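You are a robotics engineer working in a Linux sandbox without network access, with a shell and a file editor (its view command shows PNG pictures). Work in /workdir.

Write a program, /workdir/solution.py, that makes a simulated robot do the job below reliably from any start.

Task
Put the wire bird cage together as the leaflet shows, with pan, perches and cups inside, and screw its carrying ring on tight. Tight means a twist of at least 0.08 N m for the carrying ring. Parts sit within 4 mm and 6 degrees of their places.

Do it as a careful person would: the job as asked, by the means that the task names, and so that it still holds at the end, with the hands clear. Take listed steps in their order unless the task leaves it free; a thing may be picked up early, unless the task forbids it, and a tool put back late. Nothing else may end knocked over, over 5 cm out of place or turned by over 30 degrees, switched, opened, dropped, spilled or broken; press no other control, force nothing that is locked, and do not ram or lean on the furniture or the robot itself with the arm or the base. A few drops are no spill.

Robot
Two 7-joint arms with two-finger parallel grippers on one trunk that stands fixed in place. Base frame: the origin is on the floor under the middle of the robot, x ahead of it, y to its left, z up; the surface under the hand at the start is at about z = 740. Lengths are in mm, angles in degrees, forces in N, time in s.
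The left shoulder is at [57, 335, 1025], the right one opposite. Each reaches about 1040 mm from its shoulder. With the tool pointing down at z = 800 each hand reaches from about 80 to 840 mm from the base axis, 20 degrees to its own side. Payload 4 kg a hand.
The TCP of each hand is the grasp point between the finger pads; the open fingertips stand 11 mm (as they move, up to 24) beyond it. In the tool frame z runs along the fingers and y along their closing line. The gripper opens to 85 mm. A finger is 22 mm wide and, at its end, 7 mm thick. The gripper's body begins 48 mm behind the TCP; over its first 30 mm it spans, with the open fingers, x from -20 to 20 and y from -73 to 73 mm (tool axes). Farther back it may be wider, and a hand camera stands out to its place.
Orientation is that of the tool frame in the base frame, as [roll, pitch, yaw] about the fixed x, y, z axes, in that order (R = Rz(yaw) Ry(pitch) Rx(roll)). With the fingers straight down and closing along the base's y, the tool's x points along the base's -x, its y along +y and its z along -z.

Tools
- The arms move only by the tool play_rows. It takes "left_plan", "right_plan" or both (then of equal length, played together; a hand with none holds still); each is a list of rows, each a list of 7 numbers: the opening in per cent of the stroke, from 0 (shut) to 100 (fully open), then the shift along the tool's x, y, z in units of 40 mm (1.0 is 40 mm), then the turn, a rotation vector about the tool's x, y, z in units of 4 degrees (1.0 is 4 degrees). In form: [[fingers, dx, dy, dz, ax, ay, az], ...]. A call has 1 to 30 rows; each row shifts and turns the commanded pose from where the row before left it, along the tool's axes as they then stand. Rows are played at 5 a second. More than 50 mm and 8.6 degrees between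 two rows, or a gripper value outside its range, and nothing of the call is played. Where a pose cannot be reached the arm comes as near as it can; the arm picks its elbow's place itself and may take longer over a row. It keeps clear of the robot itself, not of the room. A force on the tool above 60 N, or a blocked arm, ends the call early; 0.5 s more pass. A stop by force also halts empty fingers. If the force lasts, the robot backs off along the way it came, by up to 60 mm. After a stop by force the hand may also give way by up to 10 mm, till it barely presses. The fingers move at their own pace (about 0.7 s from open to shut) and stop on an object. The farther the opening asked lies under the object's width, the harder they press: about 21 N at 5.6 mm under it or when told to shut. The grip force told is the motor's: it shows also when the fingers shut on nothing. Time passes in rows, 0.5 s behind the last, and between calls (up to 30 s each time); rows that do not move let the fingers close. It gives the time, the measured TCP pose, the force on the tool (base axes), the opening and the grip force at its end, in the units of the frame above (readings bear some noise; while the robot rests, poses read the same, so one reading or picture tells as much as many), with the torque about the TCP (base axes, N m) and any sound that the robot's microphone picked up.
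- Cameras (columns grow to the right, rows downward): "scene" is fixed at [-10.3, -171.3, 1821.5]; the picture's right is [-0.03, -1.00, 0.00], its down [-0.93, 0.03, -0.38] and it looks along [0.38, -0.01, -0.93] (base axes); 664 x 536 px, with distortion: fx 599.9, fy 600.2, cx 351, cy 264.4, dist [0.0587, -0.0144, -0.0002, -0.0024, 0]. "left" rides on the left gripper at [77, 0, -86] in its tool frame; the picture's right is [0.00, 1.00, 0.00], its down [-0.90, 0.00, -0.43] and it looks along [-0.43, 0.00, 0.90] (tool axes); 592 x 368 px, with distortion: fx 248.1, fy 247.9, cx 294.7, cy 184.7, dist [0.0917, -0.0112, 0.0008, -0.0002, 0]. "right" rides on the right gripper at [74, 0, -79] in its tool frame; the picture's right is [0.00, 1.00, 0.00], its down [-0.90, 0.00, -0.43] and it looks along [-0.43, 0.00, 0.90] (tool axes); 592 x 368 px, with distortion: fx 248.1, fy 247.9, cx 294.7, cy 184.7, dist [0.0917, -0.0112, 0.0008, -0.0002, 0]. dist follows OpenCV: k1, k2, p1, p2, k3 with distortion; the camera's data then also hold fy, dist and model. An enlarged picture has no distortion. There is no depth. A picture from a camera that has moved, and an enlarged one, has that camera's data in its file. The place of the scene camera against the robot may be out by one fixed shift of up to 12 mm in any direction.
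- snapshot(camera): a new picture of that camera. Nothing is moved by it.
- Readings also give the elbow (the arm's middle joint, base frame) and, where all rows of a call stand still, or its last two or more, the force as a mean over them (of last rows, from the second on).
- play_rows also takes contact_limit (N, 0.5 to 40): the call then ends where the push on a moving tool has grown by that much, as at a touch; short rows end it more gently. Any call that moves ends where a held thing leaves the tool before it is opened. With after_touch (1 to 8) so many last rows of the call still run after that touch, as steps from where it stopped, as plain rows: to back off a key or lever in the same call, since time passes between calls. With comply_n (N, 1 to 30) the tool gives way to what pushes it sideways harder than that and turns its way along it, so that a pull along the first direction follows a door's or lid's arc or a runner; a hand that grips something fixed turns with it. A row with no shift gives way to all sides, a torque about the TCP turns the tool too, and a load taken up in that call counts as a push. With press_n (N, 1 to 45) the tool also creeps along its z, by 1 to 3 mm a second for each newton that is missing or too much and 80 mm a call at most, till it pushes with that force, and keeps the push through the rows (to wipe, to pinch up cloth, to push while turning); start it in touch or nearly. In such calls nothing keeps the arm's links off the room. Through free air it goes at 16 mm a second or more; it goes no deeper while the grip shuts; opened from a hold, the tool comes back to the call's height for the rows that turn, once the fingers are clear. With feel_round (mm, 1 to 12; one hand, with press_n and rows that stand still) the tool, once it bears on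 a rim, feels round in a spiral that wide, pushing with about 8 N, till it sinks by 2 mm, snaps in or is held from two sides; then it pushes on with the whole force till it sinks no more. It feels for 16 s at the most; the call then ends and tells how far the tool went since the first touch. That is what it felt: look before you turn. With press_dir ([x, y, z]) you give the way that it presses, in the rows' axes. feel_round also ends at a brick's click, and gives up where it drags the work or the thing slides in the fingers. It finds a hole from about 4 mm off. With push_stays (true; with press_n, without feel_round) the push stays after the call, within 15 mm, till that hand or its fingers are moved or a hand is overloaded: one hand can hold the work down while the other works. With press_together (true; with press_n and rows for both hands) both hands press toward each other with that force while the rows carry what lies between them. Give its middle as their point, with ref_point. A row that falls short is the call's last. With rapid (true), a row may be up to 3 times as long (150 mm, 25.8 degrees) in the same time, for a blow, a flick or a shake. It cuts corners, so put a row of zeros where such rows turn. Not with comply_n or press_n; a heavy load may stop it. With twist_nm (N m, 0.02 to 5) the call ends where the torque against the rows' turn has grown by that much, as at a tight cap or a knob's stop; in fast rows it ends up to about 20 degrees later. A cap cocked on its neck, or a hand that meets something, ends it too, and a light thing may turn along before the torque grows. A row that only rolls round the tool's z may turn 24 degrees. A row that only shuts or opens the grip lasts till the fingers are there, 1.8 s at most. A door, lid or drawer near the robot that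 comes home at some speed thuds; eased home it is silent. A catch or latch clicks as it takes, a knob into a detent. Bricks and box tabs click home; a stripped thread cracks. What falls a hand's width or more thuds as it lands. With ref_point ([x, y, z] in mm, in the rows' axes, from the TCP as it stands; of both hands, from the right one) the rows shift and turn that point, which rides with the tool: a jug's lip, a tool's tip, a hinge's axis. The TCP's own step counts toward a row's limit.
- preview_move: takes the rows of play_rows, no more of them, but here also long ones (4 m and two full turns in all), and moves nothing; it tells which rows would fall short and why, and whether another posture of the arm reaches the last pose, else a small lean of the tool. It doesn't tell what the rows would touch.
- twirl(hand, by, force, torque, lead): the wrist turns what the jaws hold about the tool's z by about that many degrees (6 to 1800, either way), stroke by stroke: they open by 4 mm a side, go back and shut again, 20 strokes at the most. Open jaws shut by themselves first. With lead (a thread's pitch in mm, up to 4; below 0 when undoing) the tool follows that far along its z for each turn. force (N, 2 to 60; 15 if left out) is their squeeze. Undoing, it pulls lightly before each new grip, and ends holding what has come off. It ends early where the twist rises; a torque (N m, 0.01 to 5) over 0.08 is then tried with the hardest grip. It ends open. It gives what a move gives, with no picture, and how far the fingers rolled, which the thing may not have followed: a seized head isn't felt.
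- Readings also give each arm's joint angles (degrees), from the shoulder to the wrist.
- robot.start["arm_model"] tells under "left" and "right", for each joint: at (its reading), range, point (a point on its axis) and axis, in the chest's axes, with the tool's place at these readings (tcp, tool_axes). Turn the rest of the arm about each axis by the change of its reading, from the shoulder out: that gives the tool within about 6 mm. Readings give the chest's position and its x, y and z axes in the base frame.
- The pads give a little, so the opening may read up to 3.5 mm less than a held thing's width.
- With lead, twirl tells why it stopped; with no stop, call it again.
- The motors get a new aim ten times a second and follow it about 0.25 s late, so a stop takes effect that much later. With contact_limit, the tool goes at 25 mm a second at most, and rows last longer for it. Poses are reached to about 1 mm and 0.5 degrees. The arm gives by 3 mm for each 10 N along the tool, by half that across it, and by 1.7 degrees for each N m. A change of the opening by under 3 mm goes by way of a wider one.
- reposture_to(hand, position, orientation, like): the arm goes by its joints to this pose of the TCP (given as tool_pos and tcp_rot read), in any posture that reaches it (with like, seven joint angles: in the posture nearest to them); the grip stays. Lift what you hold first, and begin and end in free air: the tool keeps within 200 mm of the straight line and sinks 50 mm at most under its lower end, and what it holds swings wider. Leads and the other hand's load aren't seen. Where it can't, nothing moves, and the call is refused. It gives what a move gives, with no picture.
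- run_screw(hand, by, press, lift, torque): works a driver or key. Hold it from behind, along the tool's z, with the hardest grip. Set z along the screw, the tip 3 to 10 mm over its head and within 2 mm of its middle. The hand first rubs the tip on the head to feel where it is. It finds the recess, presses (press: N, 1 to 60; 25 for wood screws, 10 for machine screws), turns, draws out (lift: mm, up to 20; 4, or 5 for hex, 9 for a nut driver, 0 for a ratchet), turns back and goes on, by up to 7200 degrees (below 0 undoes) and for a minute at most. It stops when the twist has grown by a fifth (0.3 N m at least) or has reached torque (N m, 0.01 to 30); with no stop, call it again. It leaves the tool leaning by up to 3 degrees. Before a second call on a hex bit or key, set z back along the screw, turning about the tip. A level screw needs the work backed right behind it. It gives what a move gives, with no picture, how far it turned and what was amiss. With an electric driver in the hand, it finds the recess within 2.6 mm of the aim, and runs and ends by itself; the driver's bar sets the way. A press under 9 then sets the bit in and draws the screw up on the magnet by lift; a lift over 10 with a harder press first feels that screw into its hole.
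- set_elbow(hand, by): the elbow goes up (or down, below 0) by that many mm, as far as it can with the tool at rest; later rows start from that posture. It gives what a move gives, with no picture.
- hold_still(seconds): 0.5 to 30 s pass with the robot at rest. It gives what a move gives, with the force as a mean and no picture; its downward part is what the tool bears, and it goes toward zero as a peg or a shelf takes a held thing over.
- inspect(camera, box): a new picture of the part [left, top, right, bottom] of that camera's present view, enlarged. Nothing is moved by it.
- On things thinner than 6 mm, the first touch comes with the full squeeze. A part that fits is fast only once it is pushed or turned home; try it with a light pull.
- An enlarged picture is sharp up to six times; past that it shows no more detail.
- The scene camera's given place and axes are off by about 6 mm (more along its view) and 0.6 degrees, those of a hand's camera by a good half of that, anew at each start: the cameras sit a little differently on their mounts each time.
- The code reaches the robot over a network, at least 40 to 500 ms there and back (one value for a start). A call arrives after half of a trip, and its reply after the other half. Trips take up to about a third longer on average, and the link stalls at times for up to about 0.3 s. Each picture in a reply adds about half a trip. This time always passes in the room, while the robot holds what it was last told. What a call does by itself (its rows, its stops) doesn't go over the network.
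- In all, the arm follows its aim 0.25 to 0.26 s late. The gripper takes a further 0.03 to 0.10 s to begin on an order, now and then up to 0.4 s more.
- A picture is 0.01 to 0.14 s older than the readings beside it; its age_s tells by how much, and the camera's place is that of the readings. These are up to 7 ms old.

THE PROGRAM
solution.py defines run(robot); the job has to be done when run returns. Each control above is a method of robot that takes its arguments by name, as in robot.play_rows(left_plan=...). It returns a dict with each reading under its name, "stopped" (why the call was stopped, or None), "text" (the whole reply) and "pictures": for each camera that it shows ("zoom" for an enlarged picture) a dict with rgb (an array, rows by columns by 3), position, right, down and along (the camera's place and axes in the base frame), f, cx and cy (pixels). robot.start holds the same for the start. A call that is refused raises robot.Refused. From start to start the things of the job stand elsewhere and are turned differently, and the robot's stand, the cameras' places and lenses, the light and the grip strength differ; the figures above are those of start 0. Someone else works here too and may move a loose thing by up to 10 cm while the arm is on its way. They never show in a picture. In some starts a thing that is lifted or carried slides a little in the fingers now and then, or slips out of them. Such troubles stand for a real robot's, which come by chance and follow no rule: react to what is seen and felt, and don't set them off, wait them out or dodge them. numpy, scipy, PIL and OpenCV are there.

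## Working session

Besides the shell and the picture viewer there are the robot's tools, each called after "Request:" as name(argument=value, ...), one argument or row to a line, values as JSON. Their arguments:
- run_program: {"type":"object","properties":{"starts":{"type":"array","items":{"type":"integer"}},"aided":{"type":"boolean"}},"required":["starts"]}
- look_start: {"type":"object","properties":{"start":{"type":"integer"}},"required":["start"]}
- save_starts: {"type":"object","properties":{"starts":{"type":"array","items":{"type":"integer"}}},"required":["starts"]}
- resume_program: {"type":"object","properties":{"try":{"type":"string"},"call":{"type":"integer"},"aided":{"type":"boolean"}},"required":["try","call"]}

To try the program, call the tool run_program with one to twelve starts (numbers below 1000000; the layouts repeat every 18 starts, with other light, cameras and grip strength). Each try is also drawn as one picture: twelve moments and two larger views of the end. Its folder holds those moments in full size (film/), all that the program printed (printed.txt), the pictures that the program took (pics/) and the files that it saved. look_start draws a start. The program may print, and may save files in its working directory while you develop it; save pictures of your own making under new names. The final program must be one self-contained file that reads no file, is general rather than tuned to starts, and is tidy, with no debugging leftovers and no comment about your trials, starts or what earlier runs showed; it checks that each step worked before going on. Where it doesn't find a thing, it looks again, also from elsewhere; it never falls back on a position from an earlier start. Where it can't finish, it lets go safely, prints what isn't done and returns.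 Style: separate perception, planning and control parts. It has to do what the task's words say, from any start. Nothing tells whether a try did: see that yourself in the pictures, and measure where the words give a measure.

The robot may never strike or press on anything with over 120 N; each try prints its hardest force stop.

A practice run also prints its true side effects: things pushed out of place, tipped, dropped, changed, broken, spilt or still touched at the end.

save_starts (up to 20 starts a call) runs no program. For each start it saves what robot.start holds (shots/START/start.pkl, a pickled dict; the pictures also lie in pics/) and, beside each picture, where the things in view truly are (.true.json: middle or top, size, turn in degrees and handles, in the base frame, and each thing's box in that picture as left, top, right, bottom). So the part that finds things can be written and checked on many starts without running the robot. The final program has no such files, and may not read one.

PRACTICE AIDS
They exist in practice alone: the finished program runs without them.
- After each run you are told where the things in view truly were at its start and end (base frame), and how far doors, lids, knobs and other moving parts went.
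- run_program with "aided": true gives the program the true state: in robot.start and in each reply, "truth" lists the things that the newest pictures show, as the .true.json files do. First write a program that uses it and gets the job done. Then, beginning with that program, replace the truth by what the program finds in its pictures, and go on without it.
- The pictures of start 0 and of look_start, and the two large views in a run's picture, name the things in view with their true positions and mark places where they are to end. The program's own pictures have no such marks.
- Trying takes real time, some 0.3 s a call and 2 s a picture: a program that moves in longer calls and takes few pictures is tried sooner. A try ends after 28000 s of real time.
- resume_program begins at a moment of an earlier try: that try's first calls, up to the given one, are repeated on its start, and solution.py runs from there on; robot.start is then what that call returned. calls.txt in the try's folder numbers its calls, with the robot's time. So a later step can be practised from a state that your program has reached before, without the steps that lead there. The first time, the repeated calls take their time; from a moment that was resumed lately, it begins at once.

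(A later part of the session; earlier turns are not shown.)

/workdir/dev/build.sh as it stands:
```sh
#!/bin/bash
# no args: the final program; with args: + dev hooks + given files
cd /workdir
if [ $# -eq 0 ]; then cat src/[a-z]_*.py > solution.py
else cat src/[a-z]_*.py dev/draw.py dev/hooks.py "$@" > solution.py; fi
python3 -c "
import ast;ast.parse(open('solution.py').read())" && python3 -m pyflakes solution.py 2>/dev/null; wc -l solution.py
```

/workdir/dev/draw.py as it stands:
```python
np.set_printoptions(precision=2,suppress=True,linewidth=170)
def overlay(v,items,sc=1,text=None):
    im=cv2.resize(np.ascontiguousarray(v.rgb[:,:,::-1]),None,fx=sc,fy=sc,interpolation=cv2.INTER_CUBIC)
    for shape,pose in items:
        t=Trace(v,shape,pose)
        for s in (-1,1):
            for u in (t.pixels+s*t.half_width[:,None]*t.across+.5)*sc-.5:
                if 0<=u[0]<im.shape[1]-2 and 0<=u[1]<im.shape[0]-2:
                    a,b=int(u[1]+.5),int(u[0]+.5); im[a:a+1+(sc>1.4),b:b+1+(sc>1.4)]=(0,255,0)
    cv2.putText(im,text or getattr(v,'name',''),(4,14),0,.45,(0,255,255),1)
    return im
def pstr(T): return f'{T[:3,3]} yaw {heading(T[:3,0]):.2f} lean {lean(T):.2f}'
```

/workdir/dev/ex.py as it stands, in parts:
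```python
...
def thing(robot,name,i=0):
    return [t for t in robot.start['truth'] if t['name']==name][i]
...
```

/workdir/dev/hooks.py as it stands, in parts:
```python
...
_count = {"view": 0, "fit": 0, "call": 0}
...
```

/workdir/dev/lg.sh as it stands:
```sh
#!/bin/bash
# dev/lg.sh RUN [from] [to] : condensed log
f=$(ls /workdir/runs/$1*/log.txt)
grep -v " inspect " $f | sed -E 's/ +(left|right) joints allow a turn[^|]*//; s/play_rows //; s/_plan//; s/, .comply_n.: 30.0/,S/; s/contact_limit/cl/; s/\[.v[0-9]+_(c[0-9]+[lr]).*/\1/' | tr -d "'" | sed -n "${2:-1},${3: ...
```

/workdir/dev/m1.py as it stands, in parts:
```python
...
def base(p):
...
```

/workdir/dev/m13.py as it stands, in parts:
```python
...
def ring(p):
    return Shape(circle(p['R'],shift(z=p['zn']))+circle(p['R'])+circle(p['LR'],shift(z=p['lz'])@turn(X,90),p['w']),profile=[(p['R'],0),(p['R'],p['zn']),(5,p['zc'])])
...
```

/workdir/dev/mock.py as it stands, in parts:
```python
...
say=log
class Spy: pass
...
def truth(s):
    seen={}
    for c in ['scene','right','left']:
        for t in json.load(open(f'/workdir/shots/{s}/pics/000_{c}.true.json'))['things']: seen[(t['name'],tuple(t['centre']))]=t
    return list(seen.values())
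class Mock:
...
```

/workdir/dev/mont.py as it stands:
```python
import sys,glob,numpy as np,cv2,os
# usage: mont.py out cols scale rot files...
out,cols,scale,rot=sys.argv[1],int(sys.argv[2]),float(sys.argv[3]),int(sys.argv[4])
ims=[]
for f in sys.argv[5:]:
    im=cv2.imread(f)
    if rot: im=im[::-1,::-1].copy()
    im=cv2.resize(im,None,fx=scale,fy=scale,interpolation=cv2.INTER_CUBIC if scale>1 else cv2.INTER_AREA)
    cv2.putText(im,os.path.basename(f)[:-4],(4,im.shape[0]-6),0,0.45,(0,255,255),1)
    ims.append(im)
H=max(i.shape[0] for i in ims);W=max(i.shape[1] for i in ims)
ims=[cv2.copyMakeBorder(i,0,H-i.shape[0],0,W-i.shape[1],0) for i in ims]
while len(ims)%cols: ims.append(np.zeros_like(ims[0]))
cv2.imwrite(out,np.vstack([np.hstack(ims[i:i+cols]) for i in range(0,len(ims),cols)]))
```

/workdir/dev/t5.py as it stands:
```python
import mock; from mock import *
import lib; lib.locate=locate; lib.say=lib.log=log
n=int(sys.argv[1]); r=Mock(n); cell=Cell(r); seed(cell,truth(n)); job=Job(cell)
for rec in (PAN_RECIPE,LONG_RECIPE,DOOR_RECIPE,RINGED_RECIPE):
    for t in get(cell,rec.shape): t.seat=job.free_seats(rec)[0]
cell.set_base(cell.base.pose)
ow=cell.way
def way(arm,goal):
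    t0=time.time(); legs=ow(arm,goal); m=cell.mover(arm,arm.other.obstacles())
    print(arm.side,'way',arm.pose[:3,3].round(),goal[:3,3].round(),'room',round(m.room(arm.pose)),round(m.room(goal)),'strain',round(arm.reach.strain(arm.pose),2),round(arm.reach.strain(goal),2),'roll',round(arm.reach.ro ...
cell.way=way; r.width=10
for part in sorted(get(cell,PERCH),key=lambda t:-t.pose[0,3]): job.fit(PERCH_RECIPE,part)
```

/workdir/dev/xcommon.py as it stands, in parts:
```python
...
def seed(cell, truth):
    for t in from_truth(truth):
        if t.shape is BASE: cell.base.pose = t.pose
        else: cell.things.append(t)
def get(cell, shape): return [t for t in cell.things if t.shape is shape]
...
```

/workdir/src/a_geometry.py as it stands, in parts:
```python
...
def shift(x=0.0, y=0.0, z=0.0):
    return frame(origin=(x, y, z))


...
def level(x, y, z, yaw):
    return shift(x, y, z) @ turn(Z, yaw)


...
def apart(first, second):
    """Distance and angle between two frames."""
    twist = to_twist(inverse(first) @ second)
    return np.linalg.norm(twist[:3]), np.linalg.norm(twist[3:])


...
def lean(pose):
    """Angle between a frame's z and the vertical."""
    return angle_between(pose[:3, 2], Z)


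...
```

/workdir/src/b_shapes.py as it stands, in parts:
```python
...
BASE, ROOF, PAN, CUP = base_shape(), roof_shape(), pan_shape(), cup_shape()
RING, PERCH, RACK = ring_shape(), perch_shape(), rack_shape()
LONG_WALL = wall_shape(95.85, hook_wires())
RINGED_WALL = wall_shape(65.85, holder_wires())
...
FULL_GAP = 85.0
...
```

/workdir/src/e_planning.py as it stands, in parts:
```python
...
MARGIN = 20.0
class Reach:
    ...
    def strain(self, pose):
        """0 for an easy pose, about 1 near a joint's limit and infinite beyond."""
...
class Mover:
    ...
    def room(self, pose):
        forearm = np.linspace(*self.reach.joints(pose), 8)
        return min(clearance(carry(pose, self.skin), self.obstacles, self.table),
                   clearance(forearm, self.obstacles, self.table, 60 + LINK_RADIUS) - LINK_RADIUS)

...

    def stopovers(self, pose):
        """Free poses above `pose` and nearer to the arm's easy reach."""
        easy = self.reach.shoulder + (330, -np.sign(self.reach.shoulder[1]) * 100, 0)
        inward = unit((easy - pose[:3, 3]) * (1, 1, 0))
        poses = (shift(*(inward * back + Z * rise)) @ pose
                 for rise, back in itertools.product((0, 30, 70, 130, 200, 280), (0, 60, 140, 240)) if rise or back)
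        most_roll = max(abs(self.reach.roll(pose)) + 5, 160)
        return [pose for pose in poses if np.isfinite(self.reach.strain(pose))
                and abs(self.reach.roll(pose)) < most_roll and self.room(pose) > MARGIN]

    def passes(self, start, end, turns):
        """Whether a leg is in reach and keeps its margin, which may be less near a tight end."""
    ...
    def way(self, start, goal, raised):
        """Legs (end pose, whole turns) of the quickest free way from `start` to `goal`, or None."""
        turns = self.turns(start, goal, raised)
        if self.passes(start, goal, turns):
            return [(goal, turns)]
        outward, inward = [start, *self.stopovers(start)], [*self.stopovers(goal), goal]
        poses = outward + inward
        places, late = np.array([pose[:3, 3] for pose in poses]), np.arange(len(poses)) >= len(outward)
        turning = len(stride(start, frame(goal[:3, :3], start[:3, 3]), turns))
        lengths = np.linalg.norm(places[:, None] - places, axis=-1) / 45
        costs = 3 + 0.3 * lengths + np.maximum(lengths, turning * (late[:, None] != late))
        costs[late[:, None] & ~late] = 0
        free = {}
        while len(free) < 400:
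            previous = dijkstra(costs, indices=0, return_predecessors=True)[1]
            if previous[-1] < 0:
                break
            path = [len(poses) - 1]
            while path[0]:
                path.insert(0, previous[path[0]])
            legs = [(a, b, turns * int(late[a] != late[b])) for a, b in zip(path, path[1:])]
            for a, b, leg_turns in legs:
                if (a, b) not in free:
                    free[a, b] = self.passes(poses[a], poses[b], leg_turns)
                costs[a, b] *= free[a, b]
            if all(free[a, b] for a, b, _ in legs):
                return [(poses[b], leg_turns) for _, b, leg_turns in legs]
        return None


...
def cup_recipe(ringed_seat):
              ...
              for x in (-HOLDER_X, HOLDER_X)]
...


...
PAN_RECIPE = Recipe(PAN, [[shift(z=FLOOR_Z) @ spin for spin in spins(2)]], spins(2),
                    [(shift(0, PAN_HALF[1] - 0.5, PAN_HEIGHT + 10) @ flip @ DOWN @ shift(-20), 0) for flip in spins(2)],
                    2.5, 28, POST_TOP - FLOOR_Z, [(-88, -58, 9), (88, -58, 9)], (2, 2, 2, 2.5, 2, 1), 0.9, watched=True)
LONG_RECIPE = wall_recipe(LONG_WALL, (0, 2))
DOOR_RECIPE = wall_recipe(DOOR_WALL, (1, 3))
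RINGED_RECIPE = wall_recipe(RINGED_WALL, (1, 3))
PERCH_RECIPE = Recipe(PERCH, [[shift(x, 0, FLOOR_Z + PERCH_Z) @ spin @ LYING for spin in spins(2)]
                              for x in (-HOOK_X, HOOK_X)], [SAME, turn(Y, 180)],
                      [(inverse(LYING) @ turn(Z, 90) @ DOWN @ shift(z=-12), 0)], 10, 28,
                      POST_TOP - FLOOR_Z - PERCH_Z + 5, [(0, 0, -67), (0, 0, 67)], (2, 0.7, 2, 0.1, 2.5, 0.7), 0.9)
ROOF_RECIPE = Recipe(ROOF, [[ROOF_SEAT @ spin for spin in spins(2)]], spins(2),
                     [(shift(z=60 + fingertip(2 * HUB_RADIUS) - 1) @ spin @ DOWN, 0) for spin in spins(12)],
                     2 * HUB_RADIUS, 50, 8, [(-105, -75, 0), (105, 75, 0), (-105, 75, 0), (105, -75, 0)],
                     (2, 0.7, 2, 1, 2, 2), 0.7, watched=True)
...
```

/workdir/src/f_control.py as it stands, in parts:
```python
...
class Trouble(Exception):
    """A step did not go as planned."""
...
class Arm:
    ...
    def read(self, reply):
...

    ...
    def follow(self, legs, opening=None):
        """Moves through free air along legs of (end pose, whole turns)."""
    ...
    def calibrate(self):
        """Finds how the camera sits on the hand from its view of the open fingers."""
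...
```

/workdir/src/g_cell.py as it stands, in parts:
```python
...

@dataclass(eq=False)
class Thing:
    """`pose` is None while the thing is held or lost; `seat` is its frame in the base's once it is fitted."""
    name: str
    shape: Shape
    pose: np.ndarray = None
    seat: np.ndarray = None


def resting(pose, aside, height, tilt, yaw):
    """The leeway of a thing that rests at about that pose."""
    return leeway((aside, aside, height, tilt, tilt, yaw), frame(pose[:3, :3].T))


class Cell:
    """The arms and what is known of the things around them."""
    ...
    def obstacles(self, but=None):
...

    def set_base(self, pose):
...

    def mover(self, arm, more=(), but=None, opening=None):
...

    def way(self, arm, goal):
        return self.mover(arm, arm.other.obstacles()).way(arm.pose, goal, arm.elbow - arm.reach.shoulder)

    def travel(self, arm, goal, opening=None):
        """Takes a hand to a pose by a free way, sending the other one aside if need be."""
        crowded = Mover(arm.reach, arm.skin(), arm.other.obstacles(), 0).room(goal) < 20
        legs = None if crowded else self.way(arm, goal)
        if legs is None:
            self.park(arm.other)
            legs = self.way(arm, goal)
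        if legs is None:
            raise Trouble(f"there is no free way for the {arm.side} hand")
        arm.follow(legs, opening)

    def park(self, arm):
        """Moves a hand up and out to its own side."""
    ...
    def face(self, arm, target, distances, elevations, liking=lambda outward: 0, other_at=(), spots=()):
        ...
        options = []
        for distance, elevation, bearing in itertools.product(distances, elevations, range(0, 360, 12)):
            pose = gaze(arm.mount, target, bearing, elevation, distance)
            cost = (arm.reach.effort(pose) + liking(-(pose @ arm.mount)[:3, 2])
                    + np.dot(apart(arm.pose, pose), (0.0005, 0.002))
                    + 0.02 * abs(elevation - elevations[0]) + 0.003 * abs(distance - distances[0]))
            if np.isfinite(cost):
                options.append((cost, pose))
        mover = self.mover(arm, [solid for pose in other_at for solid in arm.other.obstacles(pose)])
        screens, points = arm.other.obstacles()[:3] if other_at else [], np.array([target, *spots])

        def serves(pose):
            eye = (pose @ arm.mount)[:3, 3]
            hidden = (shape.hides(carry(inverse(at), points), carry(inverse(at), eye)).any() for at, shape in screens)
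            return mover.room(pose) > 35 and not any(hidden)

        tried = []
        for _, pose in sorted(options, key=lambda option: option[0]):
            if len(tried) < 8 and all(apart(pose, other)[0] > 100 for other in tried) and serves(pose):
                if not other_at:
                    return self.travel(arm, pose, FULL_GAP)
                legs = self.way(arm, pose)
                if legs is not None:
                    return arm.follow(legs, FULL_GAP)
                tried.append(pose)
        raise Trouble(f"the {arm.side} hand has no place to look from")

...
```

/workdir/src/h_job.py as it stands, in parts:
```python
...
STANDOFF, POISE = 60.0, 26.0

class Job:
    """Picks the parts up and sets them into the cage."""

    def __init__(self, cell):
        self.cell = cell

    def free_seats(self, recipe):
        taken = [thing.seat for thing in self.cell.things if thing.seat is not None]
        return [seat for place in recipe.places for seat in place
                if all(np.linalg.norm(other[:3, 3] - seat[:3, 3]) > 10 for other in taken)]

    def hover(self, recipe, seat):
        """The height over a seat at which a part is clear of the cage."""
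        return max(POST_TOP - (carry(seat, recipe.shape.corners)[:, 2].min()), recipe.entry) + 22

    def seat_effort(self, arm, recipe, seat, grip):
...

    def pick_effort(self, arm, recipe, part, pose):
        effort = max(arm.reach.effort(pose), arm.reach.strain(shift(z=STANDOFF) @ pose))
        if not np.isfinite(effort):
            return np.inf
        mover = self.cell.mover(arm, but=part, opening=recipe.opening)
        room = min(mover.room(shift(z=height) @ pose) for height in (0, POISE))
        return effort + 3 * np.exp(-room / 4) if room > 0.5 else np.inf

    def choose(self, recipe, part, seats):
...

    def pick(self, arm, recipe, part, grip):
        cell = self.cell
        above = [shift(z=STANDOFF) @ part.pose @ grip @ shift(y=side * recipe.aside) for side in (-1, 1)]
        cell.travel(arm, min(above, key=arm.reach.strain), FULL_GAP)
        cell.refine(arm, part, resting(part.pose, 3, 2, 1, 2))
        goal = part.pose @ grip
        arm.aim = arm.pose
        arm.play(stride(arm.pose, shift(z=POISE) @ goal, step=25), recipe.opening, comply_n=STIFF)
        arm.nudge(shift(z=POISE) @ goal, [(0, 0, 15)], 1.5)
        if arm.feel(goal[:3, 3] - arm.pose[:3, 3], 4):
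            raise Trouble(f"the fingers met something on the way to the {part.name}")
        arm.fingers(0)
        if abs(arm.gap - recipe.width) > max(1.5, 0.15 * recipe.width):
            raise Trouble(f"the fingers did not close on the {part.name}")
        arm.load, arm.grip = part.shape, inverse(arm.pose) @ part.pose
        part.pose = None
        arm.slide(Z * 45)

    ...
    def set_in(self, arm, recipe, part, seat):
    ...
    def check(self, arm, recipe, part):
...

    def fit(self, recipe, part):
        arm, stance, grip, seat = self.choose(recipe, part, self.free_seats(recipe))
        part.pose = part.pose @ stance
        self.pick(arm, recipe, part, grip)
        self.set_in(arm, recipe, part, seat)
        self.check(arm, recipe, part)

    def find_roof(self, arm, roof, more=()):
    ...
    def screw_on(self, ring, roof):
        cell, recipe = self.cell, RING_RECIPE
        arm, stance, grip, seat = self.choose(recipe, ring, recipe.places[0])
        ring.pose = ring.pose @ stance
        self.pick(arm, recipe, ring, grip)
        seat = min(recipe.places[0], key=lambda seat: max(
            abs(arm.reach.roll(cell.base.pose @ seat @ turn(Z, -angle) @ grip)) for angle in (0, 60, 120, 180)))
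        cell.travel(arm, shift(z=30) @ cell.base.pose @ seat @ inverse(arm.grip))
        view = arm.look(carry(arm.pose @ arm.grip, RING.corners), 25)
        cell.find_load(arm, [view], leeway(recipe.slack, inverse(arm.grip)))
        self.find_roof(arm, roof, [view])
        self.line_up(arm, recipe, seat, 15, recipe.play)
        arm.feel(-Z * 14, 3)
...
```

```bash
cd /workdir; python3 - <<'PYEOF'
p='src/e_planning.py'; s=open(p).read()
s=s.replace('''    def stopovers(self, pose):
        """Free poses above `pose` and nearer to the arm's easy reach."""
        easy =''','''    def escape(self, pose):
        """The nearest pose with the full margin that a straight move reaches from `pose`."""
        ways = sorted(itertools.product((0, -25, 25), (0, -25, 25), (0, 30, 80, 150)), key=np.linalg.norm)
        poses = (shift(*way) @ pose for way in ways)
        return next((end for end in poses if self.room(end) > MARGIN and self.passes(pose, end, 0)), pose)

    def stopovers(self, pose):
        """Free poses near `pose`, above it and nearer to the arm's easy reach."""
        pose = self.escape(pose)
        easy =''')
s=s.replace('''                 for rise, back in itertools.product((0, 30, 70, 130, 200, 280), (0, 60, 140, 240)) if rise or back)''','''                 for rise, back in itertools.product((0, 30, 70, 130, 200, 280), (0, 60, 140, 240)))''')
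s=s.replace('''        costs = 3 + 0.3 * lengths''','''        costs = 3 + 0.3 * lengths''')
open(p,'w').write(s)
p='src/h_job.py'; s=open(p).read()
s=s.replace('''        room = min(mover.room(shift(z=height) @ pose) for height in (0, POISE))
        return effort + 3 * np.exp(-room / 4) if room > 0.5 else np.inf''','''        room = min(mover.room(shift(z=height) @ pose) for height in (0, POISE))
        above = self.cell.mover(arm, opening=FULL_GAP).room(self.standoff(arm, recipe, pose))
        return effort + 3 * np.exp(-room / 4) + 2 * np.exp(-above / 12) if min(room, above) > 0.5 else np.inf''')
s=s.replace('''    def pick_effort(self, arm, recipe, part, pose):
        effort = max(arm.reach.effort(pose), arm.reach.strain(shift(z=STANDOFF) @ pose))''','''    def standoff(self, arm, recipe, pose):
        """Where a hand takes its last look at a part before it goes down to `pose`."""
        return min((shift(z=STANDOFF) @ pose @ shift(y=side * recipe.aside) for side in (-1, 1)), key=arm.reach.strain)

    def pick_effort(self, arm, recipe, part, pose):
        effort = max(arm.reach.effort(pose), arm.reach.strain(self.standoff(arm, recipe, pose)))''')
s=s.replace('''        above = [shift(z=STANDOFF) @ part.pose @ grip @ shift(y=side * recipe.aside) for side in (-1, 1)]
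        cell.travel(arm, min(above, key=arm.reach.strain), FULL_GAP)''','''        cell.travel(arm, self.standoff(arm, recipe, part.pose @ grip), FULL_GAP)''')
open(p,'w').write(s)
PYEOF
cd dev; for n in 5 6 8 14; do python3 t5.py $n 2>&1 | grep -v "^  "; done
cat > t6.py <<'PYEOF'
import mock; from mock import *
import lib; lib.locate=locate; lib.say=lib.log=log
n=11; r=Mock(n); cell=Cell(r); seed(cell,truth(n)); job=Job(cell); rec=LONG_RECIPE
for arm in cell.arms:
  for grip,price in rec.grips:
    print(arm.side,round(180-lean(grip)),'seats',[round(job.seat_effort(arm,rec,s[0],grip),1) for s in rec.places],'picks',[round(job.pick_effort(arm,rec,w,w.pose@grip),1) for w in get(cell,LONG_WALL)])
PYEOF
python3 t6.py
```

```text
right way [ 524. -144. 1003.] [446. 122. 836.] room 60 11 strain 0.0 0.0 roll 159 134 2 14 19 1.8
right way [446. 122. 821.] [539. -26. 935.] room 13 24 strain 0.0 0.0 roll 134 57 2 15 21 1.2
right way [539. -26. 996.] [444. 165. 836.] room 60 44 strain 0.01 0.03 roll 57 132 2 18 21 1.0
right way [444. 165. 821.] [619. -28. 935.] room 38 24 strain 0.02 0.3 roll 132 61 2 16 19 1.3
left way [ 434.  151. 1058.] [ 400.  470. 1090.] room 60 60 strain 0.0 0.0 roll 155 -157 1 4 4 0.3
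right way [ 503. -206. 1001.] [336.  53. 836.] room 60 32 strain 0.0 0.0 roll 165 126 2 20 16 1.2
right way [336.  53. 821.] [ 359. -134.  935.] room 38 24 strain 0.0 0.0 roll 126 132 2 16 17 1.3
Traceback (most recent call last):
lib.Trouble: no hand can take the wooden perch to its place
Traceback (most recent call last):
lib.Trouble: no hand can take the wooden perch to its place
right way [ 512. -180.  999.] [352.  51. 836.] room 60 41 strain 0.0 0.0 roll 162 127 2 15 16 1.0
right way [352.  51. 821.] [ 406. -180.  935.] room 38 24 strain 0.0 0.0 roll 127 44 2 16 23 1.4
right way [ 406. -180.  996.] [351.   8. 836.] room 60 15 strain 0.0 0.0 roll 44 -50 2 20 16 1.1
right way [351.   8. 821.] [ 332. -148.  935.] room 15 24 strain 0.0 0.0 roll -50 34 2 15 23 1.2
left 0 seats [inf, np.float64(0.4)] picks [np.float64(0.3), np.float64(0.0)]
left 15 seats [inf, np.float64(0.2)] picks [np.float64(0.6), np.float64(0.0)]
left 30 seats [inf, np.float64(0.1)] picks [np.float64(1.2), np.float64(0.2)]
left 45 seats [inf, np.float64(0.0)] picks [inf, np.float64(0.6)]
left 0 seats [inf, np.float64(0.4)] picks [np.float64(0.3), np.float64(0.0)]
left 15 seats [inf, np.float64(0.6)] picks [np.float64(0.1), np.float64(0.0)]
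left 30 seats [inf, np.float64(1.0)] picks [np.float64(0.1), np.float64(0.1)]
left 45 seats [inf, np.float64(1.6)] picks [np.float64(0.1), np.float64(0.1)]
right 0 seats [np.float64(0.8), np.float64(0.0)] picks [inf, inf]
right 15 seats [np.float64(1.1), np.float64(0.1)] picks [inf, np.float64(1.0)]
right 30 seats [np.float64(inf), inf] picks [inf, np.float64(0.2)]
right 45 seats [np.float64(inf), np.float64(inf)] picks [np.float64(0.4), np.float64(0.1)]
right 0 seats [np.float64(0.0), np.float64(1.4)] picks [inf, inf]
right 15 seats [np.float64(0.0), np.float64(1.5)] picks [inf, inf]
right 30 seats [np.float64(0.7), np.float64(inf)] picks [inf, inf]
right 45 seats [np.float64(1.5), np.float64(inf)] picks [inf, inf]
```

```bash
cd /workdir; python3 - <<'PYEOF'
p='src/h_job.py'; s=open(p).read()
a=s.index("    def free_seats"); b=s.index("    def hover")
s=s[:a]+'''    def free_places(self, recipe):
        taken = [thing.seat for thing in self.cell.things if thing.seat is not None]
        return [place for place in recipe.places if all(apart(seat, place[0])[0] > 10 for seat in taken)]

'''+s[b:]
a=s.index("    def pick_effort"); b=s.index("    def pick(")
s=s[:a]+'''    def pick_effort(self, arm, recipe, part, pose):
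        standoff = self.standoff(arm, recipe, pose)
        effort = max(arm.reach.effort(pose), arm.reach.strain(standoff))
        if not np.isfinite(effort):
            return np.inf
        mover = self.cell.mover(arm, but=part, opening=recipe.opening)
        room, above = min(mover.room(shift(z=height) @ pose) for height in (0, POISE)), mover.room(standoff)
        return effort + 3 * np.exp(-room / 4) + 2 * np.exp(-above / 12) if min(room, above) > 0.5 else np.inf

    def plans(self, recipe, part):
        """The easiest plan for each free place of a part."""
        places = self.free_places(recipe)
        best = [Plan(np.inf, recipe, part) for _ in places]
        for arm, (grip, price) in itertools.product(self.cell.arms, recipe.grips):
            ends = [(self.seat_effort(arm, recipe, seat, grip), k, seat, arm.reach.roll(self.cell.base.pose @ seat @ grip))
                    for k, place in enumerate(places) for seat in place]
            ends = [end for end in ends if np.isfinite(end[0])]
            for stance in recipe.stances if ends else ():
                pick = part.pose @ stance @ grip
                start, roll = price + self.pick_effort(arm, recipe, part, pick), arm.reach.roll(pick)
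                for effort, k, seat, last_roll in ends:
                    cost = start + effort + abs(roll - last_roll) / 500
                    if cost < best[k].cost:
                        best[k] = Plan(cost, recipe, part, arm, stance, grip, seat)
        return best

    def choose(self, tasks):
        """The easiest plan for one of a step's (recipe, part) pairs that leaves the other part an easy one."""
        plans = {(i, k): plan for i, task in enumerate(tasks) for k, plan in enumerate(self.plans(*task))}

        def total(key):
            rest = (min(plan.cost, 20) for (i, k), plan in plans.items() if i != key[0] and k != key[1])
            return 1.1 * plans[key].cost + min(rest, default=0)

        plan = plans[min(plans, key=total)]
        if not np.isfinite(plan.cost):
            raise Trouble(f"no hand can take the {plan.part.name} to its place")
        return plan

'''+s[b:]
s=s.replace("cell.travel(arm, self.standoff(arm, recipe, part.pose @ grip), FULL_GAP)","cell.travel(arm, self.standoff(arm, recipe, part.pose @ grip), recipe.opening)")
s=s.replace('''    def fit(self, recipe, part):
        arm, stance, grip, seat = self.choose(recipe, part, self.free_seats(recipe))
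        part.pose = part.pose @ stance
        self.pick(arm, recipe, part, grip)
        self.set_in(arm, recipe, part, seat)
        self.check(arm, recipe, part)
''','''    def fit(self, plan):
        arm, recipe, part = plan.arm, plan.recipe, plan.part
        part.pose = part.pose @ plan.stance
        self.pick(arm, recipe, part, plan.grip)
        self.set_in(arm, recipe, part, plan.seat)
        self.check(arm, recipe, part)
''')
s=s.replace('''        arm, stance, grip, seat = self.choose(recipe, ring, recipe.places[0])
        ring.pose = ring.pose @ stance
''','''        plan = self.choose([(recipe, ring)])
        arm, grip, ring.pose = plan.arm, plan.grip, ring.pose @ plan.stance
''')
s=s.replace('''class Job:''','''@dataclass
class Plan:
    """Which arm takes a part, in which stance and with which grip, to which seat."""
    cost: float
    recipe: Recipe
    part: Thing
    arm: Arm = None
    stance: np.ndarray = None
    grip: np.ndarray = None
    seat: np.ndarray = None


class Job:''')
open(p,'w').write(s)
p='src/g_cell.py'; s=open(p).read()
s=s.replace('''    def way(self, arm, goal):
        return self.mover(arm, arm.other.obstacles()).way(arm.pose, goal, arm.elbow - arm.reach.shoulder)
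''','''    def way(self, arm, goal, opening=None):
        mover = self.mover(arm, arm.other.obstacles(), opening=opening)
        return mover.way(arm.pose, goal, arm.elbow - arm.reach.shoulder)
''')
s=s.replace("legs = None if crowded else self.way(arm, goal)","legs = None if crowded else self.way(arm, goal, opening)")
s=s.replace('''            self.park(arm.other)
            legs = self.way(arm, goal)''','''            self.park(arm.other)
            legs = self.way(arm, goal, opening)''')
s=s.replace('''                legs = self.way(arm, pose)
                if legs is not None:
                    return arm.follow(legs, FULL_GAP)''','''                legs = self.way(arm, pose, FULL_GAP)
                if legs is not None:
                    return arm.follow(legs, FULL_GAP)''')
s=s.replace("for solid in arm.other.obstacles(pose)])\n","for solid in arm.other.obstacles(pose)], opening=FULL_GAP)\n")
open(p,'w').write(s)
PYEOF
cat > dev/t3.py <<'PYEOF'
import mock; from mock import *
G=vars(mock); import lib; lib.locate=locate; lib.say=lib.log=log
for n in map(int,sys.argv[1:]) if len(sys.argv)>1 else range(18):
    t0=time.time(); r=Mock(n); cell=Cell(r); seed(cell,truth(n)); job=Job(cell); out=[]
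    for t in cell.things:
        if t.shape is CUP and lean(t.pose)>10: t.pose=level(*t.pose[:2,3],740,0)
    for recipes in ([PAN_RECIPE], [LONG_RECIPE], [DOOR_RECIPE, RINGED_RECIPE], [PERCH_RECIPE], "cup", [ROOF_RECIPE]):
        if recipes == "cup": recipes = [cup_recipe(get(cell, RINGED_WALL)[0].seat)]
        while tasks := [(rec, t) for rec in recipes for t in get(cell, rec.shape) if t.seat is None]:
            recipe, part = tasks[0]
            try:
                p=job.choose(tasks); recipe, part = p.recipe, p.part; r.width=recipe.width; tag=f'{p.arm.side[0]}{180-lean(p.grip) if recipe.watched else 0:.0f}/{p.cost:.1f}'
                job.fit(p); out.append(part.name.split()[-2][:4]+':'+tag)
            except Trouble as e:
                out.append(f'[{part.name}: {e}]'); part.seat=job.free_places(recipe)[0][0]; cell.set_base(cell.base.pose)
                for a in cell.arms: a.load=None
    print(n,' '.join(out),f't={r.t:.0f} calls={r.calls} cpu={time.time()-t0:.0f}',flush=True)
PYEOF
cat > dev/x3.py <<'PYEOF'
def run(robot):
    robot = Spy(robot)
    cell = Cell(robot); seed(cell, robot.start["truth"]); say("cal", [a.calibrate() for a in cell.arms])
    job = Job(cell)
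    for recipes in ([PAN_RECIPE], [LONG_RECIPE], [DOOR_RECIPE, RINGED_RECIPE], [PERCH_RECIPE], "cup", [ROOF_RECIPE]):
        if recipes == "cup": recipes = [cup_recipe(get(cell, RINGED_WALL)[0].seat)]
        while tasks := [(rec, t) for rec in recipes for t in get(cell, rec.shape) if t.seat is None and t.pose is not None]:
            try:
                plan = job.choose(tasks)
                job.fit(plan); say("done", plan.part.name, _count["call"], robot.last["time_s"])
            except Trouble as e:
                say("TROUBLE", e)
                if any(a.load is not None for a in cell.arms) or cell.base.pose is None: return
                if plan.part.seat is None: plan.part.pose = None
    job.screw_on(get(cell, RING)[0], get(cell, ROOF)[0]); say("end", robot.last["time_s"])
PYEOF
dev/build.sh dev/xcommon.py dev/x3.py; cd dev; (OMP_NUM_THREADS=1 OPENBLAS_NUM_THREADS=1 nohup python3 t3.py > /tmp/t3.txt 2>&1 &) ; sleep 100; cat /tmp/t3.txt
```

```text
1453 solution.py
0 tin:r0/0.6 cage:l15/0.3 cage:r15/0.6 door:r0/0.1 cage:r0/0.8 wood:r0/1.5 wood:r0/1.5 feed:r0/0.1 feed:r0/1.5 cage:r0/0.1 t=357 calls=212 cpu=29
1 tin:r0/1.7 cage:l30/0.5 cage:l45/1.3 door:r15/0.3 cage:l45/1.2 wood:r0/1.5 wood:r0/1.5 feed:r0/0.1 feed:r0/0.2 cage:r0/0.1 t=351 calls=210 cpu=31
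2 tin:r0/0.6 cage:l0/0.1 cage:l15/0.6 door:l0/0.1 [ringed cage wall: no hand can take the ringed cage wall to its place] wood:r0/1.4 wood:r0/1.4 feed:r0/0.0 feed:l0/0.4 cage:r0/0.1 t=311 calls=186 cpu=27
```

Request:
run_program(
  starts=[1],
  aided=true,
)

```text
start 1: the program ran to its end; ended at 380 s after 195 calls; force stops 0; side effects: cage cup is still touched; picture: runs/020_start1/film.png
truly, at the start (base frame, mm): cage base middle [532.0, -153.0, 818.0], turned -174.0 degrees; tin pan middle [377.0, -385.0, 758.0], turned -90.0 degrees; cage roof middle [550.0, -395.0, 791.0], turned -90.0 degrees; long cage wall middle [604.0, 208.0, 819.0], turned -95.0 degrees; long cage wall middle [534.0, 215.0, 819.0], turned -95.0 degrees; ringed cage wall middle [456.0, 222.0, 817.0], turned -95.0 degrees; cage door wall middle [361.0, 231.0, 819.0], turned -95.0 degrees; wooden perch middle [381.0, 121.0, 764.0], turned -95.0 degrees; blue feed cup middle [342.0, -618.0, 756.0], turned -104.0 degrees; wooden perch middle [377.0, 79.0, 764.0], turned -95.0 degrees; blue feed cup middle [365.0, -529.0, 765.0], turned -165.0 degrees; carrying ring middle [651.0, -609.0, 765.0], turned 167.0 degrees; parts board middle [467.0, 186.0, 755.0], turned -95.0 degrees; leaflet middle [795.0, -148.0, 873.0], turned -89.0 degrees; parts board middle [475.0, -420.0, 744.0], turned -90.0 degrees
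truly, at the end (base frame, mm): cage base middle [532.0, -154.0, 818.0], turned -174.0 degrees; tin pan middle [535.0, -153.0, 763.0], turned 7.0 degrees; cage roof middle [550.0, -395.0, 791.0], turned -90.0 degrees; long cage wall middle [539.0, -220.0, 824.0], turned 6.0 degrees; long cage wall middle [525.0, -88.0, 824.0], turned -174.0 degrees; ringed cage wall middle [612.0, -146.0, 824.0], turned 96.0 degrees; cage door wall middle [433.0, -165.0, 824.0], turned -84.0 degrees; wooden perch middle [572.0, -150.0, 846.0], turned -174.0 degrees; blue feed cup middle [606.0, -116.0, 855.0], turned -39.0 degrees; wooden perch middle [493.0, -159.0, 846.0], turned -174.0 degrees; blue feed cup middle [612.0, -174.0, 940.0], turned -114.0 degrees; carrying ring middle [651.0, -609.0, 765.0], turned 167.0 degrees; leaflet middle [795.0, -148.0, 873.0], turned -89.0 degrees; parts board middle [475.0, -420.0, 744.0], turned -90.0 degrees; parts board middle [467.0, 186.0, 755.0], turned -95.0 degrees
cal [np.True_, np.True_]
landed [ 2.85  0.1  -0.45 -0.05  0.23 -0.1 ] [ 0.5 -0.7  3.1]
check tin pan 0.98 [ 0.43  2.15  2.67 -0.2   0.05  0.39]
done tin pan 29 62.0
landed [-0.79  0.28  0.06 -0.12  0.11  0.1 ] [-0.6  1.8  2.7]
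check long cage wall 0.83 [-0.53  0.7   1.36 -0.2  -0.04  0.03]
done long cage wall 55 110.4
landed [ 0.42  0.18  0.23 -0.27 -0.09 -0.22] [ 0.4 -0.3  3.6]
check long cage wall 0.94 [ 0.32 -0.44  1.35  0.01  0.   -0.09]
done long cage wall 81 154.8
landed [-0.28  0.21  0.67  0.33  0.17 -0.18] [0.  0.2 2. ]
check cage door wall 0.87 [0.74 0.46 0.61 0.27 0.   0.06]
done cage door wall 106 208.2
landed [-2.45 -1.21  0.04 -0.27  0.12  0.19] [-0.4  3.   4.2]
check ringed cage wall 0.84 [-0.   -0.15 -0.16  0.15 -0.21  0.69]
done ringed cage wall 134 265.0
landed [-0.21 -1.04  0.35 -0.33 -0.22  0.1 ] [-1.  -0.7  3.3]
check wooden perch 0.93 [-0.34  0.43  0.19  0.13 -0.13  0.  ]
done wooden perch 154 305.3
landed [-0.74 -0.35  0.36 -0.6  -0.23 -0.2 ] [0.6 0.1 3.7]
check wooden perch 0.95 [-0.28  1.34  1.11  0.96 -0.14  0.  ]
done wooden perch 170 334.1
landed [-0.08 -0.24 -0.08 -0.11  0.17 -0.04] [-0.6  0.1  3.1]
check blue feed cup 0.78 [-0.7  -0.08 -0.91  0.21  1.43 -0.08]
done blue feed cup 186 363.5
TROUBLE the base is not where it was
```

```bash
cat /tmp/t3.txt
```

```text
0 tin:r0/0.6 cage:l15/0.3 cage:r15/0.6 door:r0/0.1 cage:r0/0.8 wood:r0/1.5 wood:r0/1.5 feed:r0/0.1 feed:r0/1.5 cage:r0/0.1 t=357 calls=212 cpu=29
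1 tin:r0/1.7 cage:l30/0.5 cage:l45/1.3 door:r15/0.3 cage:l45/1.2 wood:r0/1.5 wood:r0/1.5 feed:r0/0.1 feed:r0/0.2 cage:r0/0.1 t=351 calls=210 cpu=31
2 tin:r0/0.6 cage:l0/0.1 cage:l15/0.6 door:l0/0.1 [ringed cage wall: no hand can take the ringed cage wall to its place] wood:r0/1.4 wood:r0/1.4 feed:r0/0.0 feed:l0/0.4 cage:r0/0.1 t=311 calls=186 cpu=27
3 tin:r0/0.6 cage:l0/0.2 cage:r0/1.2 door:r0/0.3 cage:r0/0.3 wood:r0/1.5 wood:r0/1.5 feed:r0/0.1 feed:r0/0.1 cage:r0/0.2 t=357 calls=210 cpu=28
4 tin:r0/0.8 cage:l30/0.8 cage:r0/1.2 cage:r0/0.3 door:r0/0.9 wood:r0/1.5 wood:r0/1.5 feed:r0/0.2 feed:r0/0.2 cage:r0/0.0 t=361 calls=212 cpu=25
5 tin:r0/1.1 cage:l15/0.4 cage:l30/0.7 door:l0/0.2 cage:l45/1.4 wood:r0/1.6 wood:r0/2.5 feed:r0/0.8 [blue feed cup: no hand can take the blue feed cup to its place] cage:r0/0.3 t=294 calls=189 cpu=25
6 tin:r0/2.0 cage:l0/0.1 cage:r15/0.8 door:l0/0.2 cage:r0/0.6 wood:r0/1.4 wood:r0/2.6 feed:r0/0.0 feed:r0/0.4 cage:r0/0.1 t=335 calls=209 cpu=28
7 tin:r0/2.0 cage:l0/0.1 cage:r0/1.2 door:r0/0.3 cage:r0/0.3 wood:r0/1.5 wood:r0/1.5 feed:r0/0.1 feed:r0/0.1 cage:r0/0.1 t=355 calls=210 cpu=30
8 tin:r0/1.8 cage:l15/0.4 cage:l30/0.8 cage:r0/0.1 door:r0/0.3 wood:r0/1.5 wood:r0/2.7 feed:r0/0.0 feed:r0/0.9 cage:r0/0.1 t=345 calls=210 cpu=28
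9 tin:r0/1.3 cage:l30/0.4 cage:r15/1.5 door:r0/0.2 cage:r0/0.8 wood:r0/1.4 wood:r0/1.4 feed:r0/0.0 feed:r0/0.4 cage:r0/0.1 t=379 calls=214 cpu=32
10 tin:r0/1.8 cage:l15/0.3 cage:l15/0.6 door:l0/0.1 cage:r0/0.5 wood:r0/1.5 wood:l0/1.6 feed:r0/0.0 feed:r0/0.2 cage:r0/0.1 t=359 calls=212 cpu=25
11 tin:r0/0.6 cage:l0/0.7 [long cage wall: there is no free way for the right hand] door:r0/0.2 cage:r15/0.6 wood:r0/1.5 wood:r0/1.5 feed:r0/0.0 feed:r0/0.4 cage:r0/0.2 t=297 calls=190 cpu=44
12 tin:r0/1.7 cage:l0/0.1 cage:l30/0.8 cage:l0/0.1 door:r0/0.5 wood:r0/1.5 wood:r0/1.6 feed:r0/0.1 feed:r0/0.2 cage:r0/0.1 t=323 calls=205 cpu=22
13 tin:r0/1.3 cage:l0/0.2 cage:r0/1.0 cage:l15/0.3 door:r0/0.3 wood:r0/1.5 wood:r0/1.5 feed:r0/0.0 feed:r0/0.9 cage:r0/0.1 t=346 calls=209 cpu=24
14 tin:r0/1.8 cage:l0/0.3 cage:l15/0.6 cage:l0/0.1 door:r0/0.3 wood:r0/1.6 wood:r0/2.1 feed:r0/0.0 feed:r0/0.2 cage:r0/0.1 t=338 calls=210 cpu=23
15 tin:r0/1.0 cage:l0/0.1 cage:l15/0.6 door:l0/0.3 cage:l30/0.8 wood:r0/1.4 wood:r0/1.6 feed:r0/0.1 feed:l0/0.3 cage:r0/0.2 t=357 calls=210 cpu=29
16 tin:r0/1.7 cage:l15/0.3 cage:r15/0.6 door:r0/0.1 cage:r0/0.7 wood:r0/1.5 wood:r0/1.5 feed:r0/0.1 feed:r0/0.5 cage:r0/0.1 t=356 calls=211 cpu=25
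17 tin:r0/0.6 cage:l30/0.4 cage:l45/1.9 cage:r15/0.4 door:r0/0.4 wood:r0/1.4 wood:r0/1.6 feed:r0/0.2 feed:r0/0.4 cage:r0/0.1 t=368 calls=213 cpu=31
```

```bash
cd /workdir; W=200 dev/lg.sh 020 | tail -42; ls runs/020_start1/fits/*.jpg | tail -12
```

```text
  fit 43 PERCH q=0.80 n=143 [ 492.89 -157.85  925.92] yaw -173.56 lean 88.94 moved [-0.6  -0.28  1.26 -1.2   0.1   0.  ] c162r
  fit 44 BASE q=0.72 n=600 [ 531.91 -154.85  741.66] yaw -173.83 lean 0.14 moved [ 0.32  0.75 -0.21  0.17 -0.15  0.04] c163r
164 325.1 {right: 2,S}  r [491.9, -159.2, 923.8] [179.9, 0.8, 96.0] F[0.2, 0.0, -0.1] M[0.04, -0.01, 0.01] gap 9.6 J[-1, 33, -36, 93, 22, 62, 55]
165 328.2 {right: 11,S, cl: 3}  r [492.3, -159.5, 860.1] [179.9, 0.7, 96.0] F[0.3, -0.3, 0.0] M[-0.03, 0.0, 0.04] gap 9.6 J[1, 38, -33, 98, 25, 52, 52]
166 330.1 {right: 6, press_n: 4, press_dir: [0.012217000835247172, -0.0017451981114497538, 0.9999238466874083]}  r [492.9, -159.3, 858.1] [179.7, 0.6, 96.0] F[0.6, 0.1, 3.7] M[0.07, -0.01, 0.02] gap 9
## landed [-0.74 -0.35  0.36 -0.6  -0.23 -0.2 ] [0.6 0.1 3.7]
167 331.7 {right: 1}  r [492.8, -159.3, 858.1] [179.7, 0.6, 96.0] F[0.5, 0.3, 0.5] M[0.04, -0.01, -0.02] gap 30.5 J[1, 38, -32, 98, 26, 52, 52]
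168 334.1 {right: 9,S}  r [492.6, -158.1, 998.1] [179.9, 1.0, 96.0] F[0.3, 0.1, 0.1] M[-0.02, 0.02, -0.04] gap 30.5 J[-1, 28, -37, 84, 18, 74, 58]
  fit 45 BASE q=0.66 n=600 [ 531.62 -154.12  741.6 ] yaw -173.92 lean 0.15 moved [ 0.22 -0.76 -0.06 -0.18 -0.14 -0.09] c169r
  fit 46 PERCH q=0.95 n=311 [ 492.28 -157.27  848.05] yaw -174.06 lean 90.92 moved [-0.28  1.34  1.11  0.96 -0.14  0.  ] c169r
## check wooden perch 0.95 [-0.28  1.34  1.11  0.96 -0.14  0.  ]
## done wooden perch 170 334.1
171 341.0 {right: 22}  r [342.3, -619.2, 846.4] [179.7, 0.0, -59.0] F[0.2, -0.2, -0.3] M[0.02, -0.02, 0.01] gap 56.3 J[-39, 28, 9, 111, -6, 41, -8]
  fit 47 CUP q=0.70 n=376 [ 341.25 -617.04  742.25] yaw 120.76 lean 1.51 moved [ 1.21  0.15  2.25  0.29 -1.49 -0.24] c172r
173 342.8 {right: 4,S}  r [342.3, -617.6, 811.1] [179.9, 1.4, -59.2] F[0.0, -0.4, 0.1] M[0.0, -0.02, -0.01] gap 56.3 J[-40, 33, 8, 112, -7, 37, -6]
174 344.5 {right: 5,S, cl: 4}  r [341.6, -618.0, 785.0] [179.9, 1.4, -59.2] F[0.4, 0.5, -1.0] M[0.01, -0.01, -0.03] gap 56.3 J[-41, 36, 7, 113, -8, 33, -6]
175 345.7 {right: 1}  r [341.6, -618.0, 785.4] [179.9, 1.4, -59.2] F[-0.3, 0.4, -0.2] M[0.0, -0.01, 0.02] gap 35.8 J[-41, 36, 7, 113, -8, 33, -6]
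176 347.3 {right: 5,S}  r [341.0, -618.4, 830.3] [179.8, 1.4, -59.2] F[0.6, -0.5, -0.8] M[0.02, 0.01, -0.01] gap 35.8 J[-40, 31, 8, 111, -7, 40, -6]
177 353.1 {right: 20}  r [604.7, -115.4, 960.9] [179.9, 0.0, 6.3] F[0.6, -0.5, -0.7] M[0.02, 0.02, -0.04] gap 35.8 J[16, 42, -12, 61, 8, 78, -20]
  fit 48 CUP q=0.83 n=419 [ 604.88 -115.67  916.54] yaw -173.72 lean 2.19 moved [-0.09  0.47 -1.2   0.75  2.01 -0.01] c178r
  fit 49 BASE q=0.68 n=600 [ 531.54 -154.08  741.62] yaw -173.72 lean 0.16 moved [ 0.07 -0.05  0.02 -0.01 -0.    0.2 ] c179r
180 355.1 {right: 2,S}  r [606.8, -116.4, 952.2] [-178.8, 2.2, 6.3] F[0.8, 0.7, 0.4] M[-0.02, 0.0, 0.05] gap 35.8 J[15, 44, -12, 59, 7, 79, -19]
181 358.4 {right: 12,S, cl: 3}  r [606.8, -116.2, 886.7] [-178.8, 2.1, 6.3] F[-0.1, 0.5, 0.2] M[-0.04, -0.01, 0.03] gap 35.8 J[15, 47, -12, 65, 7, 70, -19]
182 360.2 {right: 6, press_n: 4, press_dir: [0.03664370870655628, 0.020928354823873008, 0.9991092245478442]}  r [606.8, -116.1, 884.7] [-178.9, 1.9, 6.3] F[-0.6, 0.1, 3.1] M[-0.03, -0.05, 0.05] gap 35
## landed [-0.08 -0.24 -0.08 -0.11  0.17 -0.04] [-0.6  0.1  3.1]
183 361.3 {right: 1}  r [606.3, -116.7, 882.1] [-178.9, 1.9, 6.3] F[0.1, -0.4, 0.3] M[-0.03, 0.01, -0.01] gap 43.1 J[15, 47, -12, 66, 7, 69, -19]
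184 363.5 {right: 8,S}  r [606.5, -116.4, 998.6] [-178.9, 1.9, 6.3] F[-1.2, -0.5, 0.3] M[-0.02, -0.01, -0.01] gap 43.1 J[16, 43, -12, 53, 6, 86, -18]
  fit 50 BASE q=0.67 n=600 [ 531.18 -153.34  742.64] yaw -173.78 lean 0.42 moved [ 0.28 -0.77  1.02 -0.35 -0.   -0.06] c185r
  fit 51 CUP q=0.78 n=532 [ 605.8  -115.62  840.72] yaw -173.86 lean 1.29 moved [-0.7  -0.08 -0.91  0.21  1.43 -0.08] c185r
## check blue feed cup 0.78 [-0.7  -0.08 -0.91  0.21  1.43 -0.08]
## done blue feed cup 186 363.5
187 368.6 {right: 14}  r [365.5, -530.1, 850.2] [179.9, 0.0, -45.2] F[0.2, -0.6, -0.1] M[0.01, 0.01, -0.03] gap 56.0 J[-29, 24, 6, 118, -4, 38, -8]
  fit 52 CUP q=0.78 n=371 [ 364.03 -528.25  748.49] yaw 135.27 lean 0.86 moved [ 1.22  0.15 -0.51  0.54 -0.66  0.27] c188r
189 370.4 {right: 4,S}  r [364.6, -528.0, 817.9] [179.7, 0.9, -44.6] F[-0.1, 1.0, 0.3] M[-0.03, 0.0, 0.02] gap 56.0 J[-30, 29, 5, 120, -4, 33, -7]
190 372.1 {right: 5,S, cl: 4}  r [364.9, -528.1, 791.0] [179.7, 0.9, -44.6] F[-0.9, 0.1, -0.5] M[-0.01, 0.0, 0.0] gap 56.0 J[-30, 32, 4, 121, -5, 28, -7]
191 373.3 {right: 1}  r [364.7, -528.4, 791.5] [179.6, 0.7, -44.6] F[0.1, 0.0, 0.3] M[0.06, -0.01, 0.01] gap 36.8 J[-30, 32, 4, 121, -5, 28, -7]
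192 375.0 {right: 5,S}  r [364.6, -528.6, 836.9] [179.6, 0.7, -44.6] F[-0.2, -0.1, -0.1] M[0.02, 0.0, -0.01] gap 36.8 J[-29, 26, 6, 118, -4, 36, -8]
193 379.8 {right: 16}  r [611.1, -174.4, 966.1] [-179.3, 0.3, 6.3] F[0.0, 0.7, 0.5] M[-0.02, 0.02, 0.02] gap 36.8 J[11, 40, -9, 64, 5, 77, -13]
  fit 53 CUP q=0.86 n=433 [ 611.61 -173.74  924.52] yaw -173.85 lean 1.25 moved [-0.85 -0.15  1.44  0.07  1.42 -0.  ] c194r
  fit 54 BASE q=0.65 n=600 [ 531.74 -153.99  742.05] yaw -173.97 lean 0.16 moved [-0.48  0.71 -0.58  0.31  0.02 -0.19] c195r
  fit 55 BASE q=0.65 n=600 [ 531.82 -154.31  742.07] yaw -173.98 lean 0.14 moved [-0.53  1.04 -0.56  0.48  0.04 -0.21] c195r
## TROUBLE the base is not where it was
runs/020_start1/fits/044_BASE.jpg
runs/020_start1/fits/045_BASE.jpg
runs/020_start1/fits/046_PERCH.jpg
runs/020_start1/fits/047_CUP.jpg
runs/020_start1/fits/048_CUP.jpg
runs/020_start1/fits/049_BASE.jpg
runs/020_start1/fits/050_BASE.jpg
runs/020_start1/fits/051_CUP.jpg
runs/020_start1/fits/052_CUP.jpg
runs/020_start1/fits/053_CUP.jpg
runs/020_start1/fits/054_BASE.jpg
runs/020_start1/fits/055_BASE.jpg
```

```bash
cd /workdir; f=runs/020_start1/fits; python3 dev/mont.py view/a.png 2 1.2 0 $f/054_BASE.jpg $f/053_CUP.jpg $f/050_BASE.jpg $f/047_CUP.jpg $f/044_BASE.jpg $f/043_PERCH.jpg
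```

```text
(no output)
```

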